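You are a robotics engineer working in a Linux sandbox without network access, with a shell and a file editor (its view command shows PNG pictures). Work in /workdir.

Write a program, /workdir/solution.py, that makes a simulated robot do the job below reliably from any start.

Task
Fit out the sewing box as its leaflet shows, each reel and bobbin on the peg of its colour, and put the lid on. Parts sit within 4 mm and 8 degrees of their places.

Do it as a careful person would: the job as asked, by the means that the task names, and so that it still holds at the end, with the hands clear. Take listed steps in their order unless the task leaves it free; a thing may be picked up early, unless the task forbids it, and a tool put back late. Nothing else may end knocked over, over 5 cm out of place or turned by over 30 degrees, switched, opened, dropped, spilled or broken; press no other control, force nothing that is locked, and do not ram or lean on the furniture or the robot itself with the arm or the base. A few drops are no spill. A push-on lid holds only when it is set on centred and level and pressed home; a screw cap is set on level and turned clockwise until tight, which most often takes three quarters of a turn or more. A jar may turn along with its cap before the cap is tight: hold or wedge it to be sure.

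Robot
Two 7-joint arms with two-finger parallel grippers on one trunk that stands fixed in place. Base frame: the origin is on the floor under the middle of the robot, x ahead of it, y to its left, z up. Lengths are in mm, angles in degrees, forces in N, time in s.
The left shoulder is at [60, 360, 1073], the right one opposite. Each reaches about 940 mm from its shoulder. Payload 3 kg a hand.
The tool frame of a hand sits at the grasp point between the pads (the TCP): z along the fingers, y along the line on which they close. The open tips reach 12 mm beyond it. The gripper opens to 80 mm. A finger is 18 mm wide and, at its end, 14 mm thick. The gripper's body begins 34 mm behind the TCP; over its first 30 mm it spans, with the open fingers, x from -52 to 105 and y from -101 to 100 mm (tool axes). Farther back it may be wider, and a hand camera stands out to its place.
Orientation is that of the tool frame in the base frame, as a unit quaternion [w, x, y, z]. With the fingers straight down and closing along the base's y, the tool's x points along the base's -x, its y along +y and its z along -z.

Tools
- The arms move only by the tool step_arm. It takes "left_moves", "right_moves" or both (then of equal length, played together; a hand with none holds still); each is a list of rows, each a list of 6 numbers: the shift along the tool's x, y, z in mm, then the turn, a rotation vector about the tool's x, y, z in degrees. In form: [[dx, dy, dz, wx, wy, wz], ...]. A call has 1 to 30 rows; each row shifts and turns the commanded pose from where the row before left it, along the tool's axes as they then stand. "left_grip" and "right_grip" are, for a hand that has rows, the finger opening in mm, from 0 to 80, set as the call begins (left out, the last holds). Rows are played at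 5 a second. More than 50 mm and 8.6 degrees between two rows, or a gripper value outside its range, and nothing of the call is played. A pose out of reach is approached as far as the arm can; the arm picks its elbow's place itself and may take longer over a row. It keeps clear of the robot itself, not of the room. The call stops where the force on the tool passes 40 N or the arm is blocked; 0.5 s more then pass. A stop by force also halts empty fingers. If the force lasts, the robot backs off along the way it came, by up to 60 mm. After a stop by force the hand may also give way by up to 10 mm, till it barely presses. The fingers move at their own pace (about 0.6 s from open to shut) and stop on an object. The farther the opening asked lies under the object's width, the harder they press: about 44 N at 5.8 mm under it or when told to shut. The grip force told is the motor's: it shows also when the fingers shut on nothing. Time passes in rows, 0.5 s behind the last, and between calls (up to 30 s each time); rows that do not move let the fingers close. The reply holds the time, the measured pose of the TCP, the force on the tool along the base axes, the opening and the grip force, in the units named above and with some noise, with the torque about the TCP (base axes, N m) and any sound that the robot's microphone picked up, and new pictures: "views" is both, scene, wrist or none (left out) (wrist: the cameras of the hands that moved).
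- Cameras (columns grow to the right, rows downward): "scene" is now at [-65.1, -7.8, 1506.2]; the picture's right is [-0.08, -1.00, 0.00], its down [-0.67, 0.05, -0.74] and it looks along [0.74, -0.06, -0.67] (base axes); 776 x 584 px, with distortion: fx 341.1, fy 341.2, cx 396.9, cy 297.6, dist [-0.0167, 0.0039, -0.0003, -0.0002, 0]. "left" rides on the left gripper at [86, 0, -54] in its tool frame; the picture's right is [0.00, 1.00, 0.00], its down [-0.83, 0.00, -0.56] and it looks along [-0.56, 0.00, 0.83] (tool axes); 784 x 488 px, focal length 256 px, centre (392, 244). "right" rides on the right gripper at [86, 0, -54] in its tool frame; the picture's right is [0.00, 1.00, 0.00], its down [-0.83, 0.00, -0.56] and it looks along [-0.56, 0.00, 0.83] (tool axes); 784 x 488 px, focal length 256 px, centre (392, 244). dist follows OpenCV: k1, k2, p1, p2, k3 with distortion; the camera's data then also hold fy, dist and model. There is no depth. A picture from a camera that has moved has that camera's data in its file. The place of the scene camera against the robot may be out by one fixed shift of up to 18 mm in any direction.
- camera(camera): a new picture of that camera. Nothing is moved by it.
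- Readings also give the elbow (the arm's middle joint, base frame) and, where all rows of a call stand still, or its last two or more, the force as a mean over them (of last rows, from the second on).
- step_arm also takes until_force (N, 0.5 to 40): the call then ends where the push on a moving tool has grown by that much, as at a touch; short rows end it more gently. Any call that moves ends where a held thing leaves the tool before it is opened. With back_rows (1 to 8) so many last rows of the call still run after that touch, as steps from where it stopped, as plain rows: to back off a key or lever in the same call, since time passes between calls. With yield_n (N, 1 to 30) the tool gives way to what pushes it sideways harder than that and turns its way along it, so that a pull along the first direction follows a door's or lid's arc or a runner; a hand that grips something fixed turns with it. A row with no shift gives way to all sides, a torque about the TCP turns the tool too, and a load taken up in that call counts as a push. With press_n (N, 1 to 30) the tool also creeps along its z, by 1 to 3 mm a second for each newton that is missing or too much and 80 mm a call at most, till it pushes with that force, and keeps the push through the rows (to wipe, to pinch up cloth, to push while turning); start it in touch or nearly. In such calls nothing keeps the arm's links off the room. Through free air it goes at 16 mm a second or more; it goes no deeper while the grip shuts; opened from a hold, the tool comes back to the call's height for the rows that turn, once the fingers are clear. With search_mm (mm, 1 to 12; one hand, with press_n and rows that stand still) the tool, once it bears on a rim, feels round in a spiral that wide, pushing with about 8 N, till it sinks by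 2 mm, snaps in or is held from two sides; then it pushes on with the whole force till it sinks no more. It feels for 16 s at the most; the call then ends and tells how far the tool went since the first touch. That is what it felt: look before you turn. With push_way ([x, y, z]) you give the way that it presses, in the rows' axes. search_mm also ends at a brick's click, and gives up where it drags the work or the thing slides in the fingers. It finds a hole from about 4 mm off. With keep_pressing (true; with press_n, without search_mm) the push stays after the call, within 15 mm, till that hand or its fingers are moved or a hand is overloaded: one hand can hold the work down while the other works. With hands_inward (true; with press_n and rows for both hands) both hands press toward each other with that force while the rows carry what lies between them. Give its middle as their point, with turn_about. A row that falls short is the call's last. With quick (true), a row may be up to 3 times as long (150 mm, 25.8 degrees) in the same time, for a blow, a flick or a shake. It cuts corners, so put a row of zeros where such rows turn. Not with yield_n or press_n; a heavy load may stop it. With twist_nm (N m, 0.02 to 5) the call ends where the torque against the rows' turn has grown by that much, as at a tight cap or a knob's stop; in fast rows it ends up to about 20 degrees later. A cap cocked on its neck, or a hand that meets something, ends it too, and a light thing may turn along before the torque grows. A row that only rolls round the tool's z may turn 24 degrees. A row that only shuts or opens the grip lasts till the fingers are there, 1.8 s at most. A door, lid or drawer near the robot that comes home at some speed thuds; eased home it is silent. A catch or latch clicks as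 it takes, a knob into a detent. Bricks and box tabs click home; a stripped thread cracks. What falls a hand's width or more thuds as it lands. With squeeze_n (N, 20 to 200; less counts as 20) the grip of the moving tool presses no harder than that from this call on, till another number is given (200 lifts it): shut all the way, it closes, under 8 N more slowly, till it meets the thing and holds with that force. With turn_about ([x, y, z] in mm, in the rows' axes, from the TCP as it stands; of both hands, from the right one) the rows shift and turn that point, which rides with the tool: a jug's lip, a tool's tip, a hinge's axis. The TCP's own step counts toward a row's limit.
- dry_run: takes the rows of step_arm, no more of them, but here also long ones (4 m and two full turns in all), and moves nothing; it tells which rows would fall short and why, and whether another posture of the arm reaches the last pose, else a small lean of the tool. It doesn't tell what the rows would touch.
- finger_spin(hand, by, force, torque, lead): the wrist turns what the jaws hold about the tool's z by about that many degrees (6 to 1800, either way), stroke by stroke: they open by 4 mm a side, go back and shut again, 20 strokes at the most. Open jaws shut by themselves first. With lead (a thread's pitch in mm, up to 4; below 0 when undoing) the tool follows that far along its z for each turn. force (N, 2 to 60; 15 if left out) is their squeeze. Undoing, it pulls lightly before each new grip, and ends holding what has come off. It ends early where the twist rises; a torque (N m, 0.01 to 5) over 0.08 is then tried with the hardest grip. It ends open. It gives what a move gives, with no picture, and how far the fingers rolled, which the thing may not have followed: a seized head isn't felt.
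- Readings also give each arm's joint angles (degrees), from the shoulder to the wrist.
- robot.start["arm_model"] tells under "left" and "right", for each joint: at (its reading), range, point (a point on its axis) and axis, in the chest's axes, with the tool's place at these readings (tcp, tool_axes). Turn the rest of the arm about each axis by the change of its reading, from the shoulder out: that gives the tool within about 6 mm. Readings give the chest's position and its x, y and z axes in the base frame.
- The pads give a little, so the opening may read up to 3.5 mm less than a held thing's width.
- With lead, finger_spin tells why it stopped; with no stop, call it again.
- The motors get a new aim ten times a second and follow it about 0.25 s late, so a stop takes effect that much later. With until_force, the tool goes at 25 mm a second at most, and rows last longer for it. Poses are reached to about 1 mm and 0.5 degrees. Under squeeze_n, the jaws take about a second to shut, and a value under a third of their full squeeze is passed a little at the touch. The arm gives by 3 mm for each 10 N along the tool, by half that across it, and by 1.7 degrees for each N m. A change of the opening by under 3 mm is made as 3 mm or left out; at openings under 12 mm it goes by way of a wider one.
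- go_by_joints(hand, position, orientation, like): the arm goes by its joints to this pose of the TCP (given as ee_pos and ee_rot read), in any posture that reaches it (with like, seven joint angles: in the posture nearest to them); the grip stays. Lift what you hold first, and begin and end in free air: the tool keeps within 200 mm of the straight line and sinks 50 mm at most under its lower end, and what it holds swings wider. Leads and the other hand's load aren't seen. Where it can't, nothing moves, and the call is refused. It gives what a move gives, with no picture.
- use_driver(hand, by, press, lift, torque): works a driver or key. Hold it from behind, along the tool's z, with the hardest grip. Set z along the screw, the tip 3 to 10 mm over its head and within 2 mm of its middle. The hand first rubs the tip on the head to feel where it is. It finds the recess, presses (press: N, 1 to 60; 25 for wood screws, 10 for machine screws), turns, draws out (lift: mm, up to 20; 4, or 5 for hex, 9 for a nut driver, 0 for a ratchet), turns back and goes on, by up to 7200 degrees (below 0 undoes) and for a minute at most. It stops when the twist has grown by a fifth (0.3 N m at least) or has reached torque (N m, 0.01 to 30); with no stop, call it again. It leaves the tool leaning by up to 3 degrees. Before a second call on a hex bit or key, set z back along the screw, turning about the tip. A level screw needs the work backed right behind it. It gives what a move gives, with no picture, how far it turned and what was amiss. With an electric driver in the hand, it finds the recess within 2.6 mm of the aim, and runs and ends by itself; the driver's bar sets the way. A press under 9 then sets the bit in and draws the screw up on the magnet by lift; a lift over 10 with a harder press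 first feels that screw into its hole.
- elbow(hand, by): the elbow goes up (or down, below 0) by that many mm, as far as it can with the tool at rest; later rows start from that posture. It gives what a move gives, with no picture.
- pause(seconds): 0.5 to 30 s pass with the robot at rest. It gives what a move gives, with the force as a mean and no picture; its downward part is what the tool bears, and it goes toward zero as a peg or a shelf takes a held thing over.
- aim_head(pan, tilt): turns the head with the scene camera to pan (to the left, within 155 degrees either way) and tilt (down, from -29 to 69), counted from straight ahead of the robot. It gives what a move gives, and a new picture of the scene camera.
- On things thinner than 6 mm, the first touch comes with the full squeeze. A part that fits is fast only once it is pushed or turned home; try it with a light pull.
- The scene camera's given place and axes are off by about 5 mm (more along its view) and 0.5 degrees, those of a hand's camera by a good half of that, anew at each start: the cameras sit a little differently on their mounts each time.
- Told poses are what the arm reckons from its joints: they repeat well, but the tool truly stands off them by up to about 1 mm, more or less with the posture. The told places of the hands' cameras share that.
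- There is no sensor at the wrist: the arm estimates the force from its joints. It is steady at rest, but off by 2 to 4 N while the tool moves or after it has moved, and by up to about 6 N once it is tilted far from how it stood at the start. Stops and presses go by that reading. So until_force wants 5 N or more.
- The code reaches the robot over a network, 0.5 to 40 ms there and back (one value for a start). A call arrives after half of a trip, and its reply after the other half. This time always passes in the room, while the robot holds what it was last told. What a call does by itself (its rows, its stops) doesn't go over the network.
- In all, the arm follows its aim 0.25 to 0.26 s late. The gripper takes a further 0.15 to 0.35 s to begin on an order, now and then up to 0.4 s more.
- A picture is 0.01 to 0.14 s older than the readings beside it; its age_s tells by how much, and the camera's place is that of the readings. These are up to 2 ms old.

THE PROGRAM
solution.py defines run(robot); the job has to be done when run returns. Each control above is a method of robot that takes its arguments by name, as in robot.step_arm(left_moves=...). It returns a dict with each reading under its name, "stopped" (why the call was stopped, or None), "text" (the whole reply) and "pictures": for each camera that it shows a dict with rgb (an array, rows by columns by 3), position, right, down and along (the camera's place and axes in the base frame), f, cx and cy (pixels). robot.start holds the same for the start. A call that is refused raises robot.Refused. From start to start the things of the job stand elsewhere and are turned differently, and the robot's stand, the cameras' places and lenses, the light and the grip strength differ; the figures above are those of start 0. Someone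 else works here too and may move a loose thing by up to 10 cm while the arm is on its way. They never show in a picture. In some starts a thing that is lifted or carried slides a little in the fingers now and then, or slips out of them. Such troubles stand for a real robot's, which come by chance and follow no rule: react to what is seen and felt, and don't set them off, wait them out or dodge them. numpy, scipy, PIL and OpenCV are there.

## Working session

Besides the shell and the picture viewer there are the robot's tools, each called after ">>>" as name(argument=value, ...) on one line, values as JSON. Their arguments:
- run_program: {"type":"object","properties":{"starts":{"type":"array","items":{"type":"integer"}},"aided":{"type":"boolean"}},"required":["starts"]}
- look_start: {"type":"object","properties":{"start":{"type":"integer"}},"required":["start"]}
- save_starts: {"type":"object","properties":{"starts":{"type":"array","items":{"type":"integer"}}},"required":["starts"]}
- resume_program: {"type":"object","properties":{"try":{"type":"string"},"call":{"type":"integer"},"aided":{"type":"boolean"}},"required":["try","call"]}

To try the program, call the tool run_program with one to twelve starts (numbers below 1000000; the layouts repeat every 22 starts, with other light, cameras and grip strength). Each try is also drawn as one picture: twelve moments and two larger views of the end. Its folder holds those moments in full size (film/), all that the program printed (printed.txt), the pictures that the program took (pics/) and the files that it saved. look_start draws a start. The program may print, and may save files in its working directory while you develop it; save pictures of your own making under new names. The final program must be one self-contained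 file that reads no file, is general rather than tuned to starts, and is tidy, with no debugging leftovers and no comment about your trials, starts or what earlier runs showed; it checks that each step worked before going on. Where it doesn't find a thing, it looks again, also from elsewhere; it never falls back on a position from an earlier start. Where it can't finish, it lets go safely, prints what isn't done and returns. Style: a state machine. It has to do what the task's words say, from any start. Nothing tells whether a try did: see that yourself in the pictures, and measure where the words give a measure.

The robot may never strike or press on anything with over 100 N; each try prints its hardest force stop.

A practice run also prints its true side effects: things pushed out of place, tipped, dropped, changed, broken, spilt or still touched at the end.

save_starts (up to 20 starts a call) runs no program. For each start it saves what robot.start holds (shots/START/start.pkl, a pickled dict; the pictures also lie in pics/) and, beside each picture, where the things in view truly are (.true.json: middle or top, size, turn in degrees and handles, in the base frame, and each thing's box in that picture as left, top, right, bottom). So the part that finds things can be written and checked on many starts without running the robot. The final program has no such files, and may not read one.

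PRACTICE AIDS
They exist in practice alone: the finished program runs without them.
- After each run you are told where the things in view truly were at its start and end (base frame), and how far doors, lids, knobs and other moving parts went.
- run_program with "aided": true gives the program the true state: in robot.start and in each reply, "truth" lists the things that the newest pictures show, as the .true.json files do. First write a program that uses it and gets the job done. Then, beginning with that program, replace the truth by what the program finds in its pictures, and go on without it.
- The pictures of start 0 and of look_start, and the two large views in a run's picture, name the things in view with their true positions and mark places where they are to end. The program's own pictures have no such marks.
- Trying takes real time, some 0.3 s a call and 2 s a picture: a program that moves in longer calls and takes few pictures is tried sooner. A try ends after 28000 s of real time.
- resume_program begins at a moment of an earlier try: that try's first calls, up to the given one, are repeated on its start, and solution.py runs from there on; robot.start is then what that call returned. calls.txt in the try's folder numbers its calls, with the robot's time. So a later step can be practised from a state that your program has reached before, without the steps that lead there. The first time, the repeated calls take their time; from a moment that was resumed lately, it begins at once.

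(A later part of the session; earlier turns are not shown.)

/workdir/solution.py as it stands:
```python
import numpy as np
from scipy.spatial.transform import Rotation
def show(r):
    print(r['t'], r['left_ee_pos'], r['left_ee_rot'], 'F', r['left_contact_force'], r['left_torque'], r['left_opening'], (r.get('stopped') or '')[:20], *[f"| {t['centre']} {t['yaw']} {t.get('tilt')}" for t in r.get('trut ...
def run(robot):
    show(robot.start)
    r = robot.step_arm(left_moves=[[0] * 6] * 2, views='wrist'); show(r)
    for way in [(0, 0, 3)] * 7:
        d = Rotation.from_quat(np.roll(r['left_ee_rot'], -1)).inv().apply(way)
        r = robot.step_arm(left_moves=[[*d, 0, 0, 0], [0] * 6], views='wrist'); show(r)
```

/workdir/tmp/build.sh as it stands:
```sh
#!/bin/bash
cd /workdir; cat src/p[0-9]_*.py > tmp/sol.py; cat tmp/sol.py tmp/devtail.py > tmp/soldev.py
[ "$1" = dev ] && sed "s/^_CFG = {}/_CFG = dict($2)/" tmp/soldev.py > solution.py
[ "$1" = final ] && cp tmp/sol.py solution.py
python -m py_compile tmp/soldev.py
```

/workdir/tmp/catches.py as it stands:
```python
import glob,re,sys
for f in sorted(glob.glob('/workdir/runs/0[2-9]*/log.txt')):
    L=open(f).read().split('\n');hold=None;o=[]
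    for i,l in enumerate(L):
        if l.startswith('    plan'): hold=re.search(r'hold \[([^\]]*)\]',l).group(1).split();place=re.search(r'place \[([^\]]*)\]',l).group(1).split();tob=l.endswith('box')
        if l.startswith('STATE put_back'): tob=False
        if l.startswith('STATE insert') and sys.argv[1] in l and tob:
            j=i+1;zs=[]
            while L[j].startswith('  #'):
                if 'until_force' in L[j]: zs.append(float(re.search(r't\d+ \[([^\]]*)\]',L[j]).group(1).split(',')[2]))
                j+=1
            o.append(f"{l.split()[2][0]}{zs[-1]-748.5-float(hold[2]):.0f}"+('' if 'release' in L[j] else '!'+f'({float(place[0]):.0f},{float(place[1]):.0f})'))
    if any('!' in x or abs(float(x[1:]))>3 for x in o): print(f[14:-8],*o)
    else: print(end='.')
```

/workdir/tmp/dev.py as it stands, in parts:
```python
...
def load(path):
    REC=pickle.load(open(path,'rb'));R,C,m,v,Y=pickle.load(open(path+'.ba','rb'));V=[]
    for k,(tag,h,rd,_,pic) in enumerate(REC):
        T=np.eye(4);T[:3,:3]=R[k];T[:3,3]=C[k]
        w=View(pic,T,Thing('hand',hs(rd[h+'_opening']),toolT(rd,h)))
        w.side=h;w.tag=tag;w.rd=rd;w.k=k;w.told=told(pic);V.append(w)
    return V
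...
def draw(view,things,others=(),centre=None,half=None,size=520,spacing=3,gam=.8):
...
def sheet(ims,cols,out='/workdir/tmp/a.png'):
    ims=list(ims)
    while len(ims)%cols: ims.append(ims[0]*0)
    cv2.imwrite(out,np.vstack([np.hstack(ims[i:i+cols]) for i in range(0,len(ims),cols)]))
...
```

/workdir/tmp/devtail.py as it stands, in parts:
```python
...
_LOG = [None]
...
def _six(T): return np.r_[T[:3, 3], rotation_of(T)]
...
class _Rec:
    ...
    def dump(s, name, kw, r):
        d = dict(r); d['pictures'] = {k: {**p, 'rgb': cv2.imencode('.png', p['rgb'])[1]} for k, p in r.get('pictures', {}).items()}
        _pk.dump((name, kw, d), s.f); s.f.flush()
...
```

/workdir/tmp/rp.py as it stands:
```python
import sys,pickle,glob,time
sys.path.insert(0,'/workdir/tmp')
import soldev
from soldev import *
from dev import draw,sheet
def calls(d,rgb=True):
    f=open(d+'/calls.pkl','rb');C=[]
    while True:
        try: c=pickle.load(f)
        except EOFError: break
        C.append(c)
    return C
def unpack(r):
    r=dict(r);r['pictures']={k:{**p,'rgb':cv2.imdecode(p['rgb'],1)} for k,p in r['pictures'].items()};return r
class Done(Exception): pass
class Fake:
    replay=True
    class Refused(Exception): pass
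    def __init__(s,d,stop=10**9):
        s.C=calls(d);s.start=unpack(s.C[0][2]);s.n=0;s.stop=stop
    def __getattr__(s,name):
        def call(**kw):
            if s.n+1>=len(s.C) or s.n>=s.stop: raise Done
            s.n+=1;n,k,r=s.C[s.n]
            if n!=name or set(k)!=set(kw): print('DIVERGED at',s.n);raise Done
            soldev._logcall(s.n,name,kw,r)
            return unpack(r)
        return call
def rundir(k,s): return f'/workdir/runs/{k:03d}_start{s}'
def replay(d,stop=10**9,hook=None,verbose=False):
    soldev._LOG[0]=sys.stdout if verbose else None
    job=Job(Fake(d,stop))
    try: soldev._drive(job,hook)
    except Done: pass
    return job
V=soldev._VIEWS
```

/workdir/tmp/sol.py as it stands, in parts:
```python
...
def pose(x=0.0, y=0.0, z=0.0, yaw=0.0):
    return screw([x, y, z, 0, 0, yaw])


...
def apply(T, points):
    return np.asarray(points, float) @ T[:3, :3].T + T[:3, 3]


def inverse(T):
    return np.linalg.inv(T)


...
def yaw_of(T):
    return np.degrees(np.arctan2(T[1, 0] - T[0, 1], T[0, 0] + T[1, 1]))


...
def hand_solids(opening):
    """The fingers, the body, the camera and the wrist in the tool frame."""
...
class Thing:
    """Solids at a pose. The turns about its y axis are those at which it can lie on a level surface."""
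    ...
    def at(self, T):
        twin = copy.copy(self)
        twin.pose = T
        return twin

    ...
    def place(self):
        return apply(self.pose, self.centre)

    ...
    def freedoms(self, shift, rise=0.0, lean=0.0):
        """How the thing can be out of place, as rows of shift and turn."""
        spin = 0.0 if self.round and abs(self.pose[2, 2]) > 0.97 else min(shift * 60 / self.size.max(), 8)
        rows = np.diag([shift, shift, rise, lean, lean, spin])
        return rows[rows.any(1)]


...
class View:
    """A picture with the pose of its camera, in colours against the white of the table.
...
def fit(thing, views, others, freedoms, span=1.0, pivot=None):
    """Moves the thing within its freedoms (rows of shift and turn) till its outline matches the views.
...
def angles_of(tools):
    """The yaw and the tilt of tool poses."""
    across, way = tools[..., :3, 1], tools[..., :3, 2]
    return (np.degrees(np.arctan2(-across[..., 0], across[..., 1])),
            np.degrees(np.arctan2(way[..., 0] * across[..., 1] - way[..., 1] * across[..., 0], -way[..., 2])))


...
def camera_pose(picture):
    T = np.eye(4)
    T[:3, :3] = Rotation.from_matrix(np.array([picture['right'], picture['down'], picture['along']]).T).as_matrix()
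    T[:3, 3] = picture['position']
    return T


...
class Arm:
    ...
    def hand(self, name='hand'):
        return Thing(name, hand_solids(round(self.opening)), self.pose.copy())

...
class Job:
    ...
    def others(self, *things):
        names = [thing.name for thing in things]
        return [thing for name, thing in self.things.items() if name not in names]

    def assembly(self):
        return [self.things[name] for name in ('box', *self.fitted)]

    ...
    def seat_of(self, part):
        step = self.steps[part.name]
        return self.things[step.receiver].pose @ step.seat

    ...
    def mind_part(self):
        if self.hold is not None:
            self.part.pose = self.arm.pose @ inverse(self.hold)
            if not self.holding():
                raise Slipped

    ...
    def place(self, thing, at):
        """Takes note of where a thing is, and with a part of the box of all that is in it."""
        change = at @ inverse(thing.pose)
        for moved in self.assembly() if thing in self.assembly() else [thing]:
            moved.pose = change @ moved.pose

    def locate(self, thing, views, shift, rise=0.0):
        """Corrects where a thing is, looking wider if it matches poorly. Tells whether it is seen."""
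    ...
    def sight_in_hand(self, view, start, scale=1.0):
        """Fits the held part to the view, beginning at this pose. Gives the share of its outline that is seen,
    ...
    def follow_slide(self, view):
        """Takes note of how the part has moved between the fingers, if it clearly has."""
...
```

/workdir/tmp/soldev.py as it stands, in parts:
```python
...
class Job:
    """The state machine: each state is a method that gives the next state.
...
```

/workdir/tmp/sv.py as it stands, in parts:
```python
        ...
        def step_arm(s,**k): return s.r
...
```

```bash
cd /workdir; cat src/p3_vision.py
```

```text
# ---------------------------------------------------------------- seeing

def hue_and_saturation(rgb):
    a, b = (2 * rgb[..., 0] - rgb[..., 1] - rgb[..., 2]) / 6 ** 0.5, (rgb[..., 1] - rgb[..., 2]) / 2 ** 0.5
    return np.degrees(np.arctan2(b, a)), np.hypot(a, b) / (rgb.mean(-1) + 0.02)


def colourful(stuff):
    return np.ptp(STUFF[stuff]) > 0.1


class View:
    """A picture with the pose of its camera, in colours against the white of the table.

    Unless that white is roughly known from an earlier view, the picture has to show mostly table.
    """

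    def __init__(self, picture, camera, hand, white=None):
        self.camera, self.hand, self.memo = camera, hand, {}
        self.focal, self.middle = picture['f'], np.array([picture['cx'], picture['cy']]) - 0.5
        rgb = picture['rgb'].astype(np.float32)
        self.size = np.array(rgb.shape[1::-1])
        rays = self.rays(np.mgrid[:self.size[1]:6, :self.size[0]:6][::-1].reshape(2, -1).T)
        ground = rgb[::6, ::6].reshape(-1, 3)[rays[:, 2] < -0.3]
        if white is None:
            white = np.median(ground[ground.sum(1) >= np.percentile(ground.sum(1), 75)], axis=0)
        ground = ground[ground.sum(1) > 0.4 * white.sum()]
        for tolerance in (0.15, 0.08):
            level = ground / white
            plain = ground[np.ptp(level, axis=1) < tolerance * level.mean(1)]
            if len(plain) > 30:
                white = np.median(plain[plain.sum(1) >= np.median(plain.sum(1))], axis=0)
        self.white, self.image = white, rgb / white

    def project(self, points):
        seen = apply(inverse(self.camera), points)
        depth = np.maximum(seen[..., 2:], 1e-3)
        return seen[..., :2] / depth * self.focal + self.middle

    def rays(self, pixels):
        rays = np.c_[(pixels - self.middle) / self.focal, np.ones(len(pixels))] @ self.camera[:3, :3].T
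        return rays / norm(rays)[:, None]

    def shows(self, pixels, border=3):
        return ((pixels > border) & (pixels < self.size - 1 - border)).all(-1)

    def colours(self, pixels, image=None):
        """The picture's values at a two-dimensional array of pixels."""
        grid = np.clip(pixels, -1e4, 1e4).astype(np.float32)
        return cv2.remap(self.image if image is None else image, grid[..., 0], grid[..., 1], cv2.INTER_LINEAR,
                         borderMode=cv2.BORDER_REPLICATE)

    def cast(self, pixels, things):
        """At each pixel the stuff of the foremost solid of the things, its number (-1: the table) and its range."""
        rays, stuff = self.rays(pixels), []
        foremost, reach = np.full(len(rays), -1), np.full(len(rays), np.inf)
        for thing in things:
            eye, local = apply(inverse(thing.pose), self.camera[:3, 3]), rays @ thing.pose[:3, :3]
            for solid in thing.solids:
                if solid.stuff != 'body' and (solid.stuff != 'glass' or thing is things[0]):
                    t = solid.hit(eye, local)
                    foremost[t < reach] = len(stuff)
                    reach = np.minimum(t, reach)
                    stuff.append(solid.stuff)
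        return np.array([*stuff, 'table'])[foremost], foremost, reach

    def beside(self, thing, others):
        return [other for other in (self.hand, *others) if other.name != thing.name]


class Outline:
    """Points on the visible outline of a thing's solids in one view, with the colour step expected across each."""

    def __init__(self, view, thing, others, spacing=3.0):
        self.view = view
        eye = apply(inverse(thing.pose), view.camera[:3, 3])
        points, ways, owners = [], [], []
        for index, solid in enumerate(s for s in thing.solids if s.stuff != 'body'):
            a, b = solid.outline(eye)
            ends = np.r_[0, np.cumsum(norm(b - a) * view.focal / np.maximum(norm((a + b) / 2 - eye), 50))]
            at = np.arange(spacing / 2, ends[-1], spacing)
            edge = np.searchsorted(ends, at) - 1
            points.append(a[edge] + (b - a)[edge] * ((at - ends[edge]) / np.diff(ends)[edge])[:, None])
            ways.append(np.c_[(b - a)[edge] / norm(b - a)[edge, None], solid.centre - points[-1]])
            owners.append(np.full(len(at), index))
        points, ways, owners = apply(thing.pose, np.vstack(points)), np.vstack(ways), np.concatenate(owners)
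        pixels = view.project(points)
        keep = view.shows(pixels)
        points, ways, owners, pixels = points[keep], ways[keep], owners[keep], pixels[keep]
        along = view.project(points + 0.1 * ways[:, :3] @ thing.pose[:3, :3].T) - pixels
        inward = view.project(points + 0.01 * ways[:, 3:] @ thing.pose[:3, :3].T) - pixels
        normals = along[:, ::-1] * (1, -1) / (norm(along)[:, None] + 1e-12)
        normals *= np.where((normals * inward).sum(1) > 0, -1, 1)[:, None]

        scene = [thing, *view.beside(thing, others)]
        sides = view.cast(np.vstack([pixels - 0.8 * normals, pixels + 0.8 * normals]), scene)
        stuff, foremost, reach = (side.reshape(2, -1) for side in sides)
        hidden = (foremost[1] > owners.max(initial=0)) & (reach[1] < norm(points - view.camera[:3, 3]) - 5)
        keep = (foremost[0] == owners) & (stuff[0] != stuff[1]) & ~hidden
        self.points, self.pixels, self.normals = points[keep], pixels[keep], normals[keep]
        self.stuff = stuff[:, keep]
        self.gauges = np.array([gauge(*pair) for pair in self.stuff.T]).reshape(-1, 3)

    def __len__(self):
        return len(self.points)

    def steps(self, offsets):
        """The colour step found at these offsets along each normal, as a share of the expected one."""
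        lines = self.pixels[:, None] + offsets[:, None] * self.normals[:, None]
        inner, outer = (self.view.colours(lines + s * self.normals[:, None]) for s in (-1, 1))
        light = (inner + outer).mean((1, 2)) / [np.mean(STUFF[a]) + np.mean(STUFF[b]) for a, b in self.stuff.T]
        jump = (inner - outer) / np.clip(light, 0.6, 1.3)[:, None, None]
        steps = np.einsum('nsc,nc->ns', jump, self.gauges)
        unsigned = (self.stuff[0] == 'finger') & (self.stuff[1] != 'pad')
        steps[unsigned] = norm(jump[unsigned]) / 0.4
        return steps

    def rates(self, motions):
        """How far each point moves along its normal, in pixels, for each of these small motions."""
        return np.array([((self.view.project(apply(T, self.points)) - self.pixels) * self.normals).sum(1)
                         for T in motions]).T


@functools.cache
def gauge(inner, outer):
    """The weights of red, green and blue that best tell two stuffs apart, whatever their shading."""
    a, b = np.array(STUFF[inner]), np.array(STUFF[outer])
    weights = np.linalg.solve(0.004 * np.eye(3) + 0.04 * (np.outer(a, a) + np.outer(b, b)), a - b)
    return weights / (weights @ (a - b))


STEP = 0.5            # pixels between the samples across an edge
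SMALL = 0.01          # the share of a freedom by which its effect is tried


def best_motion(outlines, motions, span):
    """The amounts of the given small motions (each of its own scale) that bring the outlines onto edges.

    Searches about span scales wide, narrowing a cloud of guesses on ever sharper edges, then fits to a
    fraction of a pixel. Gives the amounts and the share of the outline that lies on an edge.
    """
    rates = np.vstack([outline.rates(motions) for outline in outlines]) / SMALL
    reach = int(min(60, 3 + 1.5 * span * np.percentile(norm(rates), 80)) / STEP)
    offsets = np.arange(-reach, reach + 1) * STEP
    steps = np.vstack([outline.steps(offsets) for outline in outlines])
    rows = np.arange(len(steps))
    strength = np.tanh(2 * np.maximum(steps, 0)) ** 2
    amounts, spread = np.zeros(rates.shape[1]), np.eye(rates.shape[1]) * span ** 2
    dice = np.random.default_rng(0)
    for _ in range(8):
        blur = 0.25 * np.median(np.sqrt(np.einsum('ni,ij,nj->n', rates, spread, rates)))
        if blur < 0.15:
            break
        soft = ndimage.gaussian_filter1d(strength, blur / STEP, axis=1, mode='constant')
        cloud = np.vstack([amounts, dice.multivariate_normal(amounts, spread, 400)])
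        some = rows[::len(rows) // 700 + 1]
        index = np.clip(np.rint(cloud @ rates[some].T / STEP).astype(int) + reach, 0, 2 * reach)
        best = cloud[np.argsort(-soft[some, index].sum(1))[:30]]
        amounts, spread = best[:8].mean(0), 0.15 * spread + 0.85 * np.cov(best.T).reshape(spread.shape)
    for window in (2.0, 1.5, 1.0, 1.0):
        expected = rates @ amounts
        peak = np.clip((np.maximum(steps, 0) * np.exp(-0.5 * ((offsets - expected[:, None]) / (1.5 * window)) ** 2))
                       .argmax(1), 2, 2 * reach - 2)
        for _ in range(2):
            peak = np.clip(peak + np.array([steps[rows, peak + k] for k in (-1, 0, 1)]).argmax(0) - 1, 2, 2 * reach - 2)
        low, mid, high = (steps[rows, peak + k] for k in (-2, 0, 2))
        found = offsets[peak] + np.clip(STEP * (high - low) / np.maximum(2 * mid - low - high, 1e-3), -0.5, 0.5)
        weight = strength[rows, peak] / (1 + ((found - expected) / (0.6 * window)) ** 2) ** 2
        normal = rates.T @ (rates * weight[:, None]) / 4
        amounts = np.linalg.solve(normal + np.eye(len(amounts)), rates.T @ (weight * found) / 4)
    miss = found - rates @ amounts
    return amounts, np.mean((np.abs(miss) < 1.3) & (mid > 0.2))


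def fit(thing, views, others, freedoms, span=1.0, pivot=None):
    """Moves the thing within its freedoms (rows of shift and turn) till its outline matches the views.

    Gives the share of the outline that is seen, 0 if too little of it is in view.
    """
    freedoms, support = np.array(freedoms, float), 0.0
    for width in (span, 0.25 * span, 0.0):
        outlines = [o for o in (Outline(view, thing, others) for view in views) if len(o)]
        if sum(map(len, outlines)) < 12:
            return 0.0
        about = thing.place if pivot is None else pivot
        motions = [screw(SMALL * freedom, about) for freedom in freedoms]
        amounts, support = best_motion(outlines, motions, width)
        thing.pose = screw(amounts @ freedoms, about) @ thing.pose
    return support


def favours(colours, stuff, rival):
    """Which of the colours speak for the stuff against the rival. Where the table is expected, anything may lie."""
    if stuff == 'table':
        return ~favours(colours, rival, stuff)
    nearer = (colours - np.add(STUFF[stuff], STUFF[rival]) / 2) @ gauge(stuff, rival) > 0
    hues, own_hue = hue_and_saturation(colours)[0], hue_and_saturation(np.array(STUFF[stuff]))[0]
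    return nearer & (abs(wrap(hues - own_hue)) < 35) if rival == 'table' and colourful(stuff) else nearer


def presence(thing, views, others, rivals=()):
    """Of the pixels that would differ with the rivals in the thing's stead, the share that shows the thing.

    Slivers no wider than the blur do not count.
    """
    votes = []
    for view in views:
        corners = view.project(np.vstack([each.corners() for each in (thing, *rivals)]))
        low, high = np.clip([corners.min(0), corners.max(0)], 0, view.size - 1)
        pixels = np.stack(np.meshgrid(*np.linspace(low, high, 44).T), -1).reshape(-1, 2)
        own, rival = (view.cast(pixels, [*scene, *view.beside(thing, others)])[0] for scene in ([thing], rivals))
        blur = np.ones(np.rint(2.5 * 44 / np.maximum(high - low, 5)[::-1]).astype(int).clip(1))
        colours = view.colours(pixels[None])[0]
        for a, b in set(zip(own, rival)):
            if a != b and 'glass' not in (a, b):
                patch = ndimage.binary_opening(((own == a) & (rival == b)).reshape(44, 44), blur)
                votes += list(favours(colours[patch.ravel()], a, b))
    return (sum(votes) + 2) / (len(votes) + 4)
```

```bash
cd /workdir/tmp; export OMP_NUM_THREADS=1 OPENBLAS_NUM_THREADS=1; ./build.sh; cat dev.py | head -40; cat > x1.py <<'EOF'
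from rp import *
import json
job=replay(rundir(36,99),stop=92)
arm=job.arm
def view(k,opening):
    d='/workdir/runs/035_start99/pics/%03d_left'%k
    p=json.load(open(d+'.json'));p['rgb']=cv2.imread(d+'.png')[...,::-1]
    tool=camera_pose(p)@inverse(arm.told_mount)
    v=View(p,tool@arm.mount,Thing('hand',hand_solids(opening),tool),arm.white);v.k=k;v.tool=tool
    return v
soldev._LOG[0]=sys.stdout
print('mount diff',soldev._six(inverse(arm.told_mount)@arm.mount))
vs={k:view(k,o) for k,o in ((80,4),(89,80),(104,4),(107,4),(115,80),(131,4),(133,4))}
box=job.things['box']
for k,v in vs.items():
    print(k,v.tool[:3,3],np.array(angles_of(v.tool)))
    job.part.pose=v.tool@inverse(job.hold)
    b=box.at(box.pose.copy())
    fit(b,[v],job.others(),b.freedoms(2,1));print('   yaw',yaw_of(b.pose))
b=box.at(box.pose.copy());fit(b,[vs[131],vs[133]],job.others(),b.freedoms(2,1));print('   yaw',yaw_of(b.pose))
EOF
python x1.py
```

```text
import sys,pickle,glob,time
sys.path.insert(0,'/workdir/tmp')
from sol import *
import sol
np.set_printoptions(precision=2,suppress=True,linewidth=200)
HS={}
def hs(w):
    w=round(w*2)/2
    if w not in HS: HS[w]=hand_solids(w)
    return HS[w]
_a=np.radians(34.0)
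def told(pic):
    M=np.array([pic['right'],pic['down'],pic['along']]).T;u,s,vt=np.linalg.svd(M)
    T=np.eye(4);T[:3,:3]=u@vt;T[:3,3]=pic['position'];return T
def toolT(rd,h):
    q=rd[h+'_ee_rot'];T=np.eye(4);T[:3,:3]=Rotation.from_quat([*q[1:],q[0]]).as_matrix();T[:3,3]=rd[h+'_ee_pos'];return T
def load(path):
    REC=pickle.load(open(path,'rb'));R,C,m,v,Y=pickle.load(open(path+'.ba','rb'));V=[]
    for k,(tag,h,rd,_,pic) in enumerate(REC):
        T=np.eye(4);T[:3,:3]=R[k];T[:3,3]=C[k]
        w=View(pic,T,Thing('hand',hs(rd[h+'_opening']),toolT(rd,h)))
        w.side=h;w.tag=tag;w.rd=rd;w.k=k;w.told=told(pic);V.append(w)
    return V
def rec(s): return glob.glob(f'/workdir/runs/00[89]_start{s}/rec.pkl')[0]
def draw(view,things,others=(),centre=None,half=None,size=520,spacing=3,gam=.8):
    P=[Outline(view,t,list(others)+list(things),spacing) for t in things]
    px=np.vstack([o.pixels for o in P])
    if centre is None:
        lo,hi=px.min(0),px.max(0);c=(lo+hi)/2;half=half or (hi-lo).max()/2+8
    else: c=view.project(np.array(centre,float))
    S=size/(2*half);g=np.mgrid[:size,:size][::-1].transpose(1,2,0)
    uv=(c-(g-size/2)/S).astype('f4')
    im=cv2.remap(view.image,uv[...,0],uv[...,1],cv2.INTER_CUBIC)
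    im=np.ascontiguousarray((255*np.clip(im/1.25,0,1)**gam).astype('u1')[...,::-1])
    for p in px:
        q=(c-p)*S+size/2;cv2.circle(im,(int(q[0]*4),int(q[1]*4)),5,(255,255,0),-1,cv2.LINE_AA,2)
    cv2.putText(im,str(getattr(view,'k','')),(4,16),0,.55,(0,0,255),2)
    return im
def sheet(ims,cols,out='/workdir/tmp/a.png'):
    ims=list(ims)
Stopped, insert failed with Done(). Not done: second short divider, rack, red reel, yellow reel, green reel, blue reel, red bobbin, yellow bobbin, green bobbin, blue bobbin, needle case, thimble, pincushion, tape measure, button tin, lid.
mount diff [ 0.28  1.18 -0.92 -0.2  -0.14  0.05]
80 [777.65  51.81 808.84] [-90.16  -0.11]Traceback (most recent call last):
    m, n = a.shape[-2:]
    ^^^^
ValueError: not enough values to unpack (expected 2, got 0)

During handling of the above exception, another exception occurred:

Traceback (most recent call last):
  File "/workdir/tmp/x1.py", line 17, in <module>
    job.part.pose=v.tool@inverse(job.hold)
                         ~~~~~~~^^^^^^^^^^
  File "/workdir/tmp/soldev.py", line 41, in inverse
    return np.linalg.inv(T)
           ~~~~~~~~~~~~~^^^
numpy.linalg.LinAlgError: 0-dimensional array given. Array must be at least two-dimensional
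```

```bash
cd /workdir/tmp; export OMP_NUM_THREADS=1 OPENBLAS_NUM_THREADS=1; sed -i 's/class Done(Exception)/class Done(BaseException)/' rp.py; python x1.py
```

```text
mount diff [ 0.28  1.18 -0.92 -0.2  -0.14  0.05]
80 [777.65  51.81 808.84] [-90.16  -0.11]
    fit box [80] sup 0.72 at [763.92  -7.75 740.57] d [ 3.94  1.59 -0.05] [ 0.   0.  -0.7]
   yaw 0.012733531213035582
89 [777.76  52.27 847.99] [-90.21  -0.07]
    fit box [89] sup 0.80 at [764.81  -6.78 740.77] d [4.82 2.56 0.16] [ 0.    0.   -0.87]
   yaw -0.15357004660940982
104 [746.4   30.14 839.09] [-0.52 -5.02]
    fit box [104] sup 0.81 at [765.14  -8.15 740.22] d [ 5.15  1.19 -0.4 ] [ 0.    0.   -0.93]
   yaw -0.2153569517858579
107 [746.32  30.13 808.02] [-0.51 -5.  ]
    fit box [107] sup 0.80 at [764.95  -8.21 740.35] d [ 4.96  1.13 -0.27] [ 0.    0.   -0.89]
   yaw -0.1799841283466771
115 [744.77  30.04 847.73] [-0.49 -4.86]
    fit box [115] sup 0.78 at [764.27  -8.11 740.5 ] d [ 4.28  1.23 -0.11] [ 0.    0.   -0.66]
   yaw 0.0504201028039712
131 [745.74 -44.02 840.73] [-179.79   -9.99]
    fit box [131] sup 0.76 at [765.44  -6.71 740.43] d [ 5.45  2.63 -0.18] [ 0.   0.  -0.6]
   yaw 0.1139323122880619
133 [745.69 -46.63 810.1 ] [179.74 -10.02]
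    fit box [133] sup 0.56 at [764.57  -6.52 739.95] d [ 4.58  2.82 -0.67] [ 0.    0.   -1.11]
   yaw -0.4006223542257041
    fit box [131, 133] sup 0.73 at [765.48  -6.64 740.3 ] d [ 5.49  2.7  -0.31] [ 0.   0.  -0.6]
   yaw 0.11876865954953145
```

```bash
cd /workdir; cat > solution.py <<'EOF'
import numpy as np
from scipy.spatial.transform import Rotation
def show(r):
    print(r['t'], r['left_ee_pos'], r['left_ee_rot'], 'F', r['left_contact_force'], r['left_joint angles'], r['left_opening'], (r.get('stopped') or '')[:20], *[f"| {t['centre']} {t['yaw']} {t.get('tilt')}" for t in r.get('truth', []) if 'divider' in t['name']])
def run(robot):
    print(robot.start['text'][:300])
    show(robot.start)
    r = robot.step_arm(left_moves=[[0] * 6] * 2, views='wrist'); show(r)
    for way in [(0, 0, -3)] * 2 + [(0, 0, 3)] * 2:
        d = Rotation.from_quat(np.roll(r['left_ee_rot'], -1)).inv().apply(way)
        r = robot.step_arm(left_moves=[[*d, 0, 0, 0], [0] * 6], views='wrist'); show(r)
EOF
```

```text
(no output)
```

>>> resume_program(try="035_start99", call=108, aided=true)

```text
start 99: the program ran to its end; ended at 223 s after 5 calls; force stops 0; side effects: sb short0 is still touched; picture: runs/041_start99/film.png
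truly, at the start (base frame, mm): long divider middle [681.0, 267.0, 755.0], turned -103.0 degrees; short divider middle [615.0, 283.0, 755.0], turned -103.0 degrees; short divider middle [648.0, 275.0, 755.0], turned -103.0 degrees; peg rack middle [638.0, 23.0, 773.0], turned -83.0 degrees; cotton reel middle [703.0, -289.0, 758.0], turned 110.0 degrees; plastic bobbin middle [594.0, -259.0, 746.0], turned 105.0 degrees; cotton reel middle [659.0, -146.0, 758.0], turned 92.0 degrees; plastic bobbin middle [729.0, -429.0, 746.0], turned 79.0 degrees; cotton reel middle [719.0, -384.0, 758.0], turned 117.0 degrees; plastic bobbin middle [613.0, -214.0, 746.0], turned 124.0 degrees; cotton reel middle [583.0, -170.0, 758.0], turned 93.0 degrees; plastic bobbin middle [706.0, -338.0, 746.0], turned 54.0 degrees; brass thimble middle [689.0, -228.0, 751.0], turned 66.0 degrees; needle case middle [807.0, -371.0, 768.0], turned 57.0 degrees; felt pincushion middle [869.0, -320.0, 758.0], turned -78.0 degrees; round tape measure middle [797.0, -207.0, 750.0], turned -98.0 degrees
truly, at the end (base frame, mm): long divider middle [777.0, -8.0, 759.0], turned -90.0 degrees; short divider middle [745.0, -48.0, 796.0], turned 0.0 degrees; short divider middle [745.0, 31.0, 759.0], turned 0.0 degrees; peg rack middle [591.0, 99.0, 773.0], turned -82.0 degrees; cotton reel middle [703.0, -289.0, 758.0], turned 110.0 degrees; plastic bobbin middle [594.0, -259.0, 746.0], turned 105.0 degrees; cotton reel middle [659.0, -146.0, 758.0], turned 92.0 degrees; plastic bobbin middle [729.0, -429.0, 746.0], turned 79.0 degrees; cotton reel middle [719.0, -384.0, 758.0], turned 117.0 degrees; plastic bobbin middle [613.0, -214.0, 746.0], turned 124.0 degrees; cotton reel middle [583.0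, -170.0, 758.0], turned 93.0 degrees; plastic bobbin middle [706.0, -338.0, 746.0], turned 54.0 degrees; brass thimble middle [689.0, -228.0, 751.0], turned 66.0 degrees; needle case middle [807.0, -371.0, 768.0], turned 57.0 degrees; felt pincushion middle [869.0, -320.0, 758.0], turned -78.0 degrees; round tape measure middle [797.0, -207.0, 750.0], turned -98.0 degrees
t: 218.7
left_ee_pos: [744.7, -48.6, 810.2]
left_ee_rot: [-0.001, 0.996, -0.002, 0.087]
left_contact_force: [-1.5, 0.2, 2.4]
left_mean force: [-1.43, 0.15, 2.46]
left_torque: [0.07, -0.09, 0.24]
left_opening: 4.2
left_gripper_force: 26.0
left_joint angles: [17.1, 64.5, 24.0, 61.7, -34.2, 51.5, -133.
218.7 [744.7, -48.6, 810.2] [-0.001, 0.996, -0.002, 0.087] F [-1.5, 0.2, 2.4] [17.1, 64.5, 24.0, 61.7, -34.2, 51.5, -133.3] 4.2  | [777.0, -8.0, 759.0] -90.0 0 | [745.0, -48.0, 796.0] 0.0 0 | [745.0, 31.0, 759.0] 0.0 0
219.6 [744.7, -48.6, 810.1] [-0.001, 0.996, -0.002, 0.087] F [-1.5, 0.1, 2.4] [17.1, 64.5, 24.0, 61.7, -34.2, 51.5, -133.3] 4.2  | [777.0, -8.0, 759.0] -90.0 0 | [745.0, -48.0, 796.0] 0.0 0 | [745.0, 31.0, 759.0] 0.0 0
220.6 [744.9, -48.7, 806.9] [-0.001, 0.996, -0.002, 0.087] F [-1.2, 0.9, 2.0] [17.2, 64.9, 24.0, 61.5, -34.3, 51.3, -133.3] 4.2  | [777.0, -8.0, 759.0] -90.0 0 | [745.0, -48.0, 793.0] 0.0 0 | [745.0, 31.0, 759.0] 0.0 0
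221.5 [744.7, -48.5, 803.8] [-0.001, 0.996, -0.002, 0.087] F [-1.4, 1.4, 2.0] [17.3, 65.3, 23.9, 61.3, -34.3, 51.1, -133.2] 4.2  | [777.0, -8.0, 759.0] -90.0 0 | [745.0, -48.0, 790.0] 0.0 0 | [745.0, 31.0, 759.0] 0.0 0
222.5 [744.8, -48.6, 806.8] [-0.001, 0.996, -0.002, 0.087] F [-0.6, 1.9, 0.1] [17.2, 64.9, 23.9, 61.5, -34.2, 51.3, -133.3] 4.2  | [777.0, -8.0, 759.0] -90.0 0 | [745.0, -48.0, 793.0] 0.0 0 | [745.0, 31.0, 759.0] 0.0 0
223.4 [745.0, -48.4, 809.6] [-0.001, 0.996, -0.002, 0.087] F [-0.2, 0.8, -0.1] [17.2, 64.6, 24.0, 61.7, -34.2, 51.4, -133.3] 4.2  | [777.0, -8.0, 759.0] -90.0 0 | [745.0, -48.0, 796.0] 0.0 0 | [745.0, 31.0, 759.0] 0.0 0
```

```bash
cd /workdir/runs; ls 041_start99/pics | head -20; for f in 041_start99/pics/00[0-2]_left.json 035_start99/pics/133_left.json 035_start99/pics/000_left.json 036_start99/pics/000_left.json; do python -c "
import json;j=json.load(open('$f'));print('$f',j)"; done; cd ../tmp; python - <<'EOF'
from rp import *
C=calls(rundir(36,99))
for n,k,r in C:
    if 'left' in r['pictures']:
        T=pose(*r['left_ee_pos']);T[:3,:3]=Rotation.from_quat(np.roll(r['left_ee_rot'],-1)).as_matrix()
        M=inverse(T)@camera_pose(r['pictures']['left']);print(r['t'],r['left_ee_pos'],soldev._six(M),r['pictures']['left'].get('age_s'))
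EOF
```

```text
136_left.json
136_left.png
137_left.json
137_left.png
138_left.json
138_left.png
139_left.json
139_left.png
141_left.json
141_left.png
142_left.json
142_left.png
035_start99/pics/133_left.json {'position': [820.7, -48.3, 878.6], 'right': [-0.0045, -1.0, -0.0032], 'down': [-0.912, 0.0029, 0.4101], 'along': [-0.4101, 0.0047, -0.912], 'f': 255.9, 'cx': 392.0, 'cy': 244.0, 'age_s': 0.025}
035_start99/pics/000_left.json {'position': [481.1, 175.3, 1120.8], 'right': [-0.0, 1.0, 0.0002], 'down': [0.8267, -0.0001, 0.5626], 'along': [0.5626, 0.0002, -0.8267], 'f': 255.9, 'cx': 392.0, 'cy': 244.0, 'age_s': 0.018}
036_start99/pics/000_left.json {'position': [481.1, 175.3, 1120.8], 'right': [-0.0, 1.0, 0.0002], 'down': [0.8267, -0.0001, 0.5626], 'along': [0.5626, 0.0002, -0.8267], 'f': 255.9, 'cx': 392.0, 'cy': 244.0, 'age_s': 0.018}
0.0 [566.9, 174.2, 1066.4] [ 85.8    1.1  -54.4  -26.83 -26.81  87.07] 0.018
9.8 [645.1, 280.3, 964.9] [ 85.71   0.9  -54.43 -26.85 -26.81  87.09] 0.035
12.7 [765.3, 330.1, 925.3] [ 85.59   0.7  -54.37 -26.85 -26.81  87.09] 0.033
16.3 [700.4, 340.0, 925.6] [ 86.6    0.85 -54.32 -26.74 -26.77  87.03] 0.043
20.6 [702.7, 68.1, 925.3] [ 86.07   0.86 -54.51 -26.76 -26.77  87.14] 0.042
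69.9 [760.4, -9.1, 849.1] [ 86.68  -0.74 -54.24 -26.74 -26.76  87.11] 0.029
80.3 [709.6, -10.4, 857.4] [ 86.73  -0.74 -54.54 -26.73 -26.75  87.09] 0.02
85.5 [692.5, 311.0, 847.8] [ 87.14   0.21 -54.57 -26.76 -26.82  87.05] 0.04
89.8 [692.3, 310.2, 781.7] [ 87.32   0.06 -54.37 -26.77 -26.83  87.08] 0.03
95.2 [692.0, 310.2, 769.3] [ 87.05   0.29 -54.1  -26.82 -26.81  87.09] 0.027
105.3 [774.8, 34.6, 840.8] [ 87.08   0.32 -54.28 -26.78 -26.81  87.09] 0.034
108.2 [774.9, 35.3, 809.7] [ 87.08   0.52 -54.18 -26.79 -26.78  87.09] 0.029
120.3 [774.0, 36.4, 849.5] [ 86.66   0.75 -54.47 -26.74 -26.72  87.15] 0.031
125.0 [649.0, 274.6, 848.6] [ 87.05   0.32 -54.52 -26.73 -26.71  87.15] 0.027
129.2 [648.9, 273.4, 781.1] [ 86.95   0.34 -54.53 -26.75 -26.71  87.18] 0.017
134.4 [647.7, 273.7, 767.8] [ 87.03   0.28 -54.29 -26.75 -26.86  87.05] 0.03
144.6 [741.6, 28.9, 841.3] [ 85.88   0.63 -54.38 -26.76 -26.82  87.07] 0.027
147.5 [742.0, 28.9, 808.7] [ 85.69   1.03 -54.5  -26.77 -26.82  87.08] 0.026
161.3 [741.3, 29.3, 848.6] [ 85.67   0.72 -54.4  -26.86 -26.82  87.09] 0.029
168.2 [616.1, 283.4, 847.5] [ 87.08   0.41 -54.17 -26.81 -26.88  87.08] 0.017
172.3 [615.5, 282.5, 780.7] [ 87.28   0.37 -54.19 -26.84 -26.9   87.1 ] 0.043
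177.8 [615.4, 281.7, 767.8] [ 86.86   0.55 -54.47 -26.72 -26.86  87.02] 0.023
188.3 [740.6, -47.9, 839.2] [ 85.74   0.81 -54.37 -26.71 -26.78  87.12] 0.02
191.2 [741.0, -47.9, 808.4] [ 85.92   1.01 -54.5  -26.83 -26.82  87.09] 0.029
205.1 [740.7, -47.8, 847.7] [ 85.63   0.93 -54.62 -26.73 -26.76  87.1 ] 0.042Traceback (most recent call last):
  File "<string>", line 2, in <module>
    import json;j=json.load(open('041_start99/pics/00[0-2]_left.json'));print('041_start99/pics/00[0-2]_left.json',j)
                            ~~~~^^^^^^^^^^^^^^^^^^^^^^^^^^^^^^^^^^^^^^
FileNotFoundError: [Errno 2] No such file or directory: '041_start99/pics/00[0-2]_left.json'
```

```bash
cd /workdir/tmp; export OMP_NUM_THREADS=1 OPENBLAS_NUM_THREADS=1; cat > x1.py <<'EOF'
from rp import *
import json
job=replay(rundir(36,99),stop=78)
arm=job.arm
def view(k,opening):
    d='/workdir/runs/035_start99/pics/%03d_left'%k
    p=json.load(open(d+'.json'));p['rgb']=cv2.imread(d+'.png')[...,::-1]
    m=arm.told_mount.copy();m[:3,3]=(86.15,0,-54.4)
    tool=pose(-.4,-.9)@camera_pose(p)@inverse(m)
    arm.pose=tool;arm.opening=opening
    v=View(p,tool@arm.mount,Thing('hand',hand_solids(round(opening)),tool),arm.white);v.k=k;v.tool=tool
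    print(k,v.tool[:3,3],np.array(angles_of(v.tool)))
    return v
soldev._LOG[0]=sys.stdout
box=job.things['box']
job.place(box,pose(764.5,-8.1,740.4,0))
job.locate(box,[view(115,80)],1,1)
part=job.part=job.things['second short divider']
vs=[view(117,15),view(120,15)]
part.pose=part.pose@pose(yaw=180) if len(sys.argv)>1 else part.pose
job.locate(part,vs[:1],3);job.locate(part,vs,1,1)
v=view(124,4.2);across=arm.pose[:3,1]
job.held_shape=part
fit(part,[v],job.others(),[(*0.4*across,0,0,0),*part.freedoms(0.3)],1,arm.pose[:3,3])
job.hold,job.sight=inverse(part.pose)@arm.pose,job.sight_in_hand(v,part.pose)
print('hold',soldev._six(job.hold),job.sight[0],soldev._six(job.sight[1]))
job.holding=lambda:True
vs=[]
for k in (131,133):
    v=view(k,4.2);job.mind_part();vs.append(v)
    print(' unmoved',job.sight_in_hand(v,arm.pose@job.sight[1],0.05)[0])
    job.follow_slide(v)
    job.locate(box,vs,*((2,1) if k==131 else (.7,1)))
    print(' seat',job.seat_of(part)[:3,3],'part',part.pose[:3,3],yaw_of(box.pose))
EOF
python x1.py; python x1.py 1 | tail -22
```

```text
115 [744.72  30.24 847.7 ] [-0.49 -4.86]
    fit box [115] sup 0.79 at [764.23  -7.92 740.49] d [-0.27  0.18 -0.09] [0.   0.   0.04]
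117 [615.76 282.16 847.71] [ 77.01 -10.04]
120 [615.09 282.88 780.91] [ 76.46 -10.05]
    fit second short divider [117] sup 0.96 at [615.68 283.06 742.78] d [-0.57  0.15  0.  ] [ 0.    0.   -0.13]
    fit second short divider [117, 120] sup 0.98 at [615.62 282.58 743.79] d [-0.05 -0.49  1.01] [0.   0.   0.16]
124 [615.83 282.55 769.12] [ 76.99 -10.03]
    fit second short divider [124] sup 0.97 at [615.89 282.53 743.79] d [ 0.27 -0.05 -0.  ] [0.   0.   0.18]
    fit second short divider [124] sup 0.99 at [615.78 282.18 744.58] d [-0.11 -0.35  0.79] [-0.61  0.13  0.02]
hold [  -0.06    0.01   25.33  121.98 -121.98   10.58] 0.986013986013986 [  -3.91   -0.08   24.24 -122.29  122.33   -9.92]
131 [745.   -46.02 840.67] [-179.79   -9.99]
    fit second short divider [131] sup 0.97 at [745.36 -46.05 816.13] d [0. 0. 0.] [ 0. -0.  0.]
 unmoved 0.9739130434782609
    fit box [131] sup 0.77 at [764.69  -8.7  740.41] d [ 0.46 -0.78 -0.12] [0.   0.   0.08]
 seat [745.07 -46.95 748.41] part [744.99 -46.03 815.34] 0.12111485861555264
133 [744.94 -48.63 810.04] [179.74 -10.02]
    fit second short divider [133] sup 0.80 at [745.31 -48.46 785.49] d [-0.  0.  0.] [0. 0. 0.]
 unmoved 0.8020833333333334
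    fit box [131, 133] sup 0.74 at [764.73  -8.64 740.24] d [ 0.04  0.06 -0.29] [0. 0. 0.]
 seat [745.11 -46.88 748.24] part [744.94 -48.43 784.7 ] 0.1225773373629424
115 [744.72  30.24 847.7 ] [-0.49 -4.86]
    fit box [115] sup 0.79 at [764.23  -7.92 740.49] d [-0.27  0.18 -0.09] [0.   0.   0.04]
117 [615.76 282.16 847.71] [ 77.01 -10.04]
120 [615.09 282.88 780.91] [ 76.46 -10.05]
    fit second short divider [117] sup 0.96 at [615.67 283.06 742.78] d [-0.58  0.15  0.  ] [ 0.    0.   -0.12]
    fit second short divider [117, 120] sup 0.98 at [615.64 282.62 743.83] d [-0.03 -0.44  1.05] [0.   0.   0.14]
124 [615.83 282.55 769.12] [ 76.99 -10.03]
    fit second short divider [124] sup 0.99 at [615.9  282.57 743.83] d [ 0.26 -0.05 -0.  ] [0.   0.   0.18]
    fit second short divider [124] sup 0.98 at [615.79 282.21 744.56] d [-0.1  -0.36  0.74] [-0.63  0.13  0.03]
hold [   0.06    0.03   25.3  -122.08 -122.09  -10.84] 0.9791666666666666 [ -3.94  -0.09  24.24 122.47 122.42  10.21]
131 [745.   -46.02 840.67] [-179.79   -9.99]
    fit second short divider [131] sup 0.97 at [745.33 -46.05 816.11] d [0. 0. 0.] [ 0. -0.  0.]
 unmoved 0.9743589743589743
    fit box [131] sup 0.77 at [764.69  -8.7  740.41] d [ 0.46 -0.78 -0.12] [0.   0.   0.08]
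 seat [745.07 -46.95 748.41] part [744.95 -46.04 815.38] 0.12111485861555264
133 [744.94 -48.63 810.04] [179.74 -10.02]
    fit second short divider [133] sup 0.82 at [745.27 -48.46 785.48] d [0. 0. 0.] [ 0. -0.  0.]
 unmoved 0.8191489361702128
    fit box [131, 133] sup 0.74 at [764.73  -8.64 740.24] d [ 0.04  0.06 -0.29] [0. 0. 0.]
 seat [745.11 -46.88 748.24] part [744.9  -48.43 784.74] 0.1226724270595018
```

```bash
cd /workdir/tmp; export OMP_NUM_THREADS=1 OPENBLAS_NUM_THREADS=1; cat >> x1.py <<'EOF'
soldev._LOG[0]=None
rng=np.random.default_rng(0);base=box.pose.copy()
arm.pose=vs[0].tool;job.mind_part()
for i in range(24):
    d=rng.normal(0,1,3)*(.6,.6,.3)
    job.place(box,base@pose(d[0],d[1],0,d[2]))
    b=box.at(box.pose);s=fit(b,vs[:1],job.others(),b.freedoms(2,1))
    print(d,'%.2f'%s,b.pose[:3,3],'%.2f'%yaw_of(b.pose))
job.place(box,base)
sheet([draw(vs[0],[box],job.others(),size=1000)],1)
EOF
python x1.py | tail -24
```

```text
[ 0.08 -0.08  0.19] 0.77 [764.68  -8.71 740.41] 0.11
[ 0.06 -0.32  0.11] 0.77 [764.68  -8.7  740.41] 0.11
[ 0.78  0.57 -0.21] 0.73 [764.67 -10.46 741.63] 0.08
[-0.76 -0.37  0.01] 0.76 [764.68  -8.65 740.51] 0.11
[-1.4  -0.13 -0.37] 0.76 [764.69  -8.67 740.48] 0.12
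[-0.44 -0.33 -0.09] 0.77 [764.69  -8.71 740.4 ] 0.12
[ 0.25  0.63 -0.04] 0.76 [764.68  -8.67 740.48] 0.12
[ 0.82 -0.4   0.11] 0.74 [764.68  -8.42 740.84] 0.09
[ 0.54  0.06 -0.22] 0.76 [764.68  -8.6  740.59] 0.11
[-0.55 -0.27  0.07] 0.73 [764.67 -10.48 741.63] 0.08
[-0.61 -0.13 -0.05] 0.76 [764.68  -8.54 740.68] 0.10
[0.32 0.13 0.11] 0.77 [764.68  -8.71 740.39] 0.12
[-0.39 -0.08  0.24] 0.72 [764.67  -8.26 741.1 ] 0.09
[ 0.9  -0.76  0.45] 0.73 [764.67 -10.47 741.63] 0.08
[0.81 0.47 0.08] 0.73 [764.67 -10.47 741.63] 0.08
[-0.19  0.87  0.59] 0.76 [764.68  -8.71 740.41] 0.12
[1.08 0.79 0.11] 0.73 [764.67 -10.46 741.63] 0.08
[-0.72 -0.    0.2 ] 0.77 [764.69  -8.71 740.4 ] 0.12
[-0.77  0.24  0.13] 0.77 [764.69  -8.71 740.4 ] 0.12
[ 0.42 -0.71 -0.2 ] 0.73 [764.67 -10.47 741.63] 0.08
[-0.26 -0.7   0.52] 0.73 [764.67 -10.48 741.63] 0.09
[-0.3   0.2  -0.08] 0.77 [764.68  -8.71 740.39] 0.12
[0.95 0.79 0.19] 0.73 [764.67 -10.46 741.63] 0.08
[-1.32  0.03  0.21] 0.77 [764.69  -8.71 740.4 ] 0.12
```

View /workdir/tmp/a.png

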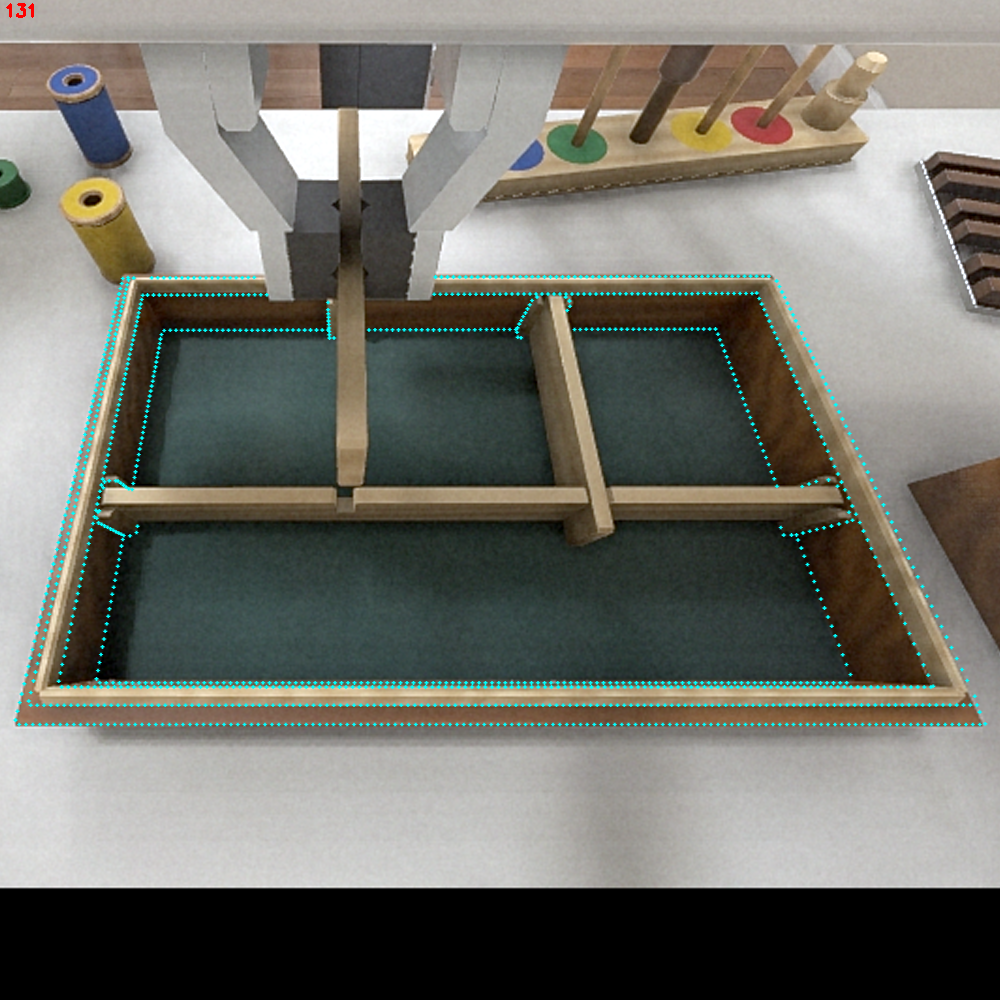

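```bash
cd /workdir/tmp; export OMP_NUM_THREADS=1 OPENBLAS_NUM_THREADS=1; nproc; free -g | head -2; ls -d ../runs/0{29,30,31,32,33}_* | tr '\n' ' '; python catches.py short | tail -30; cat > bx1.py <<'EOF'
from rp import *
import copy
orig=Job.locate
for d in sys.argv[1:]:
    cases=[];state=[None]
    def loc(self,thing,views,shift,rise=0.0):
        keep=thing.name in('box','rack') and thing in self.assembly() and state[0] in('align','check') and (len(self.fitted)<5 or self.part.name.startswith(('green','needle','thimble','pinc','lid')))
        if keep:
            c=dict(state=state[0],part=self.part.name,name=thing.name,ks=[v.k for v in views],shift=shift,rise=rise,table=self.table,fitted=list(self.fitted),
              poses={n:t.pose.copy() for n,t in self.things.items()},views=[(v.k,v.camera,v.hand.pose,v.white,self.arm.opening) for v in views],side=self.arm.side)
        r=orig(self,thing,views,shift,rise)
        if keep: c['after']=thing.pose.copy();cases.append(c)
        return r
    Job.locate=loc
    t0=time.time();V.clear()
    job=replay('/workdir/runs/'+d,hook=lambda j,s:(state.__setitem__(0,s),V.clear()))
    pickle.dump(cases,open(f'bx_{d}.pkl','wb'));print(d,len(cases),len(job.fitted),'%.0fs'%(time.time()-t0),flush=True)
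EOF
timeout 400 python bx1.py 036_start99 $(basename $(ls -d ../runs/033_* | head -1))
```

```text
1
               total        used        free      shared  buff/cache   available
Mem:               3           0           3           0           0           3
../runs/029_start70 ../runs/029_start74 ../runs/029_start75 ../runs/029_start76 ../runs/030_start77 ../runs/030_start78 ../runs/030_start79 ../runs/030_start80 ../runs/031_start77 ../runs/031_start81 ../runs/031_start82 ../runs/031_start83 ../runs/032_start84 ../runs/032_start85 ../runs/032_start86 ../runs/032_start87 ../runs/033_start88 ../runs/033_start89 ../runs/033_start90 ../runs/033_start91 021_start59 f-1 s6!(-180,-5) s-1
021_start60 f24!(-0,0) f1 s-0
021_start61 f-1 s4
..022_start64 f7!(-0,5)
.......024_start19 f29!(180,-15)
024_start6 f30!(-180,-15) f30!(-180,-15) f30!(-180,-15) f30!(-180,-15) f29!(-180,-15) f0
025_start12 s9!(-0,20)
.........027_start8 f0 s25!(1,5) s1
....029_start70 f21!(-0,0) f18 f1 s-0
..029_start76 f-1 s7
.030_start78 f23!(1,0) f21!(1,0) f24!(1,0) f23!(1,0) f24!(1,0) f1 s1
...............036_start99 9 3 17s
033_start88 31 18 44s
```

```bash
cd /workdir/tmp; export OMP_NUM_THREADS=1 OPENBLAS_NUM_THREADS=1; sed -i "s|job=replay('/workdir/runs/'+d,|job=replay('/workdir/runs/'+d,stop=int(os.environ.get('STOP',9999)),|; s/^import copy/import copy,os/" bx1.py; timeout 570 python bx1.py 033_start89 032_start84 031_start81 2>&1 | cut -c1-150; STOP=135 timeout 400 python bx1.py 029_start70 029_start76 030_start78 030_start79 031_start77 031_start82 031_start83 032_start85 032_start86 032_start87 033_start90 033_start91 2>&1 | cut -c1-150
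```

```text
033_start89 30 18 42s
032_start84 30 18 52s
031_start81 38 18 69s
029_start70 12 2 35s
029_start76 11 4 24s
030_start78 15 1 22s
030_start79 12 4 16s
031_start77 12 4 17s
031_start82 12 4 16s
031_start83 12 4 17s
032_start85 12 4 16s
032_start86 17 3 26s
032_start87 10 3 30s
033_start90 12 4 21s
033_start91 12 4 22s
```

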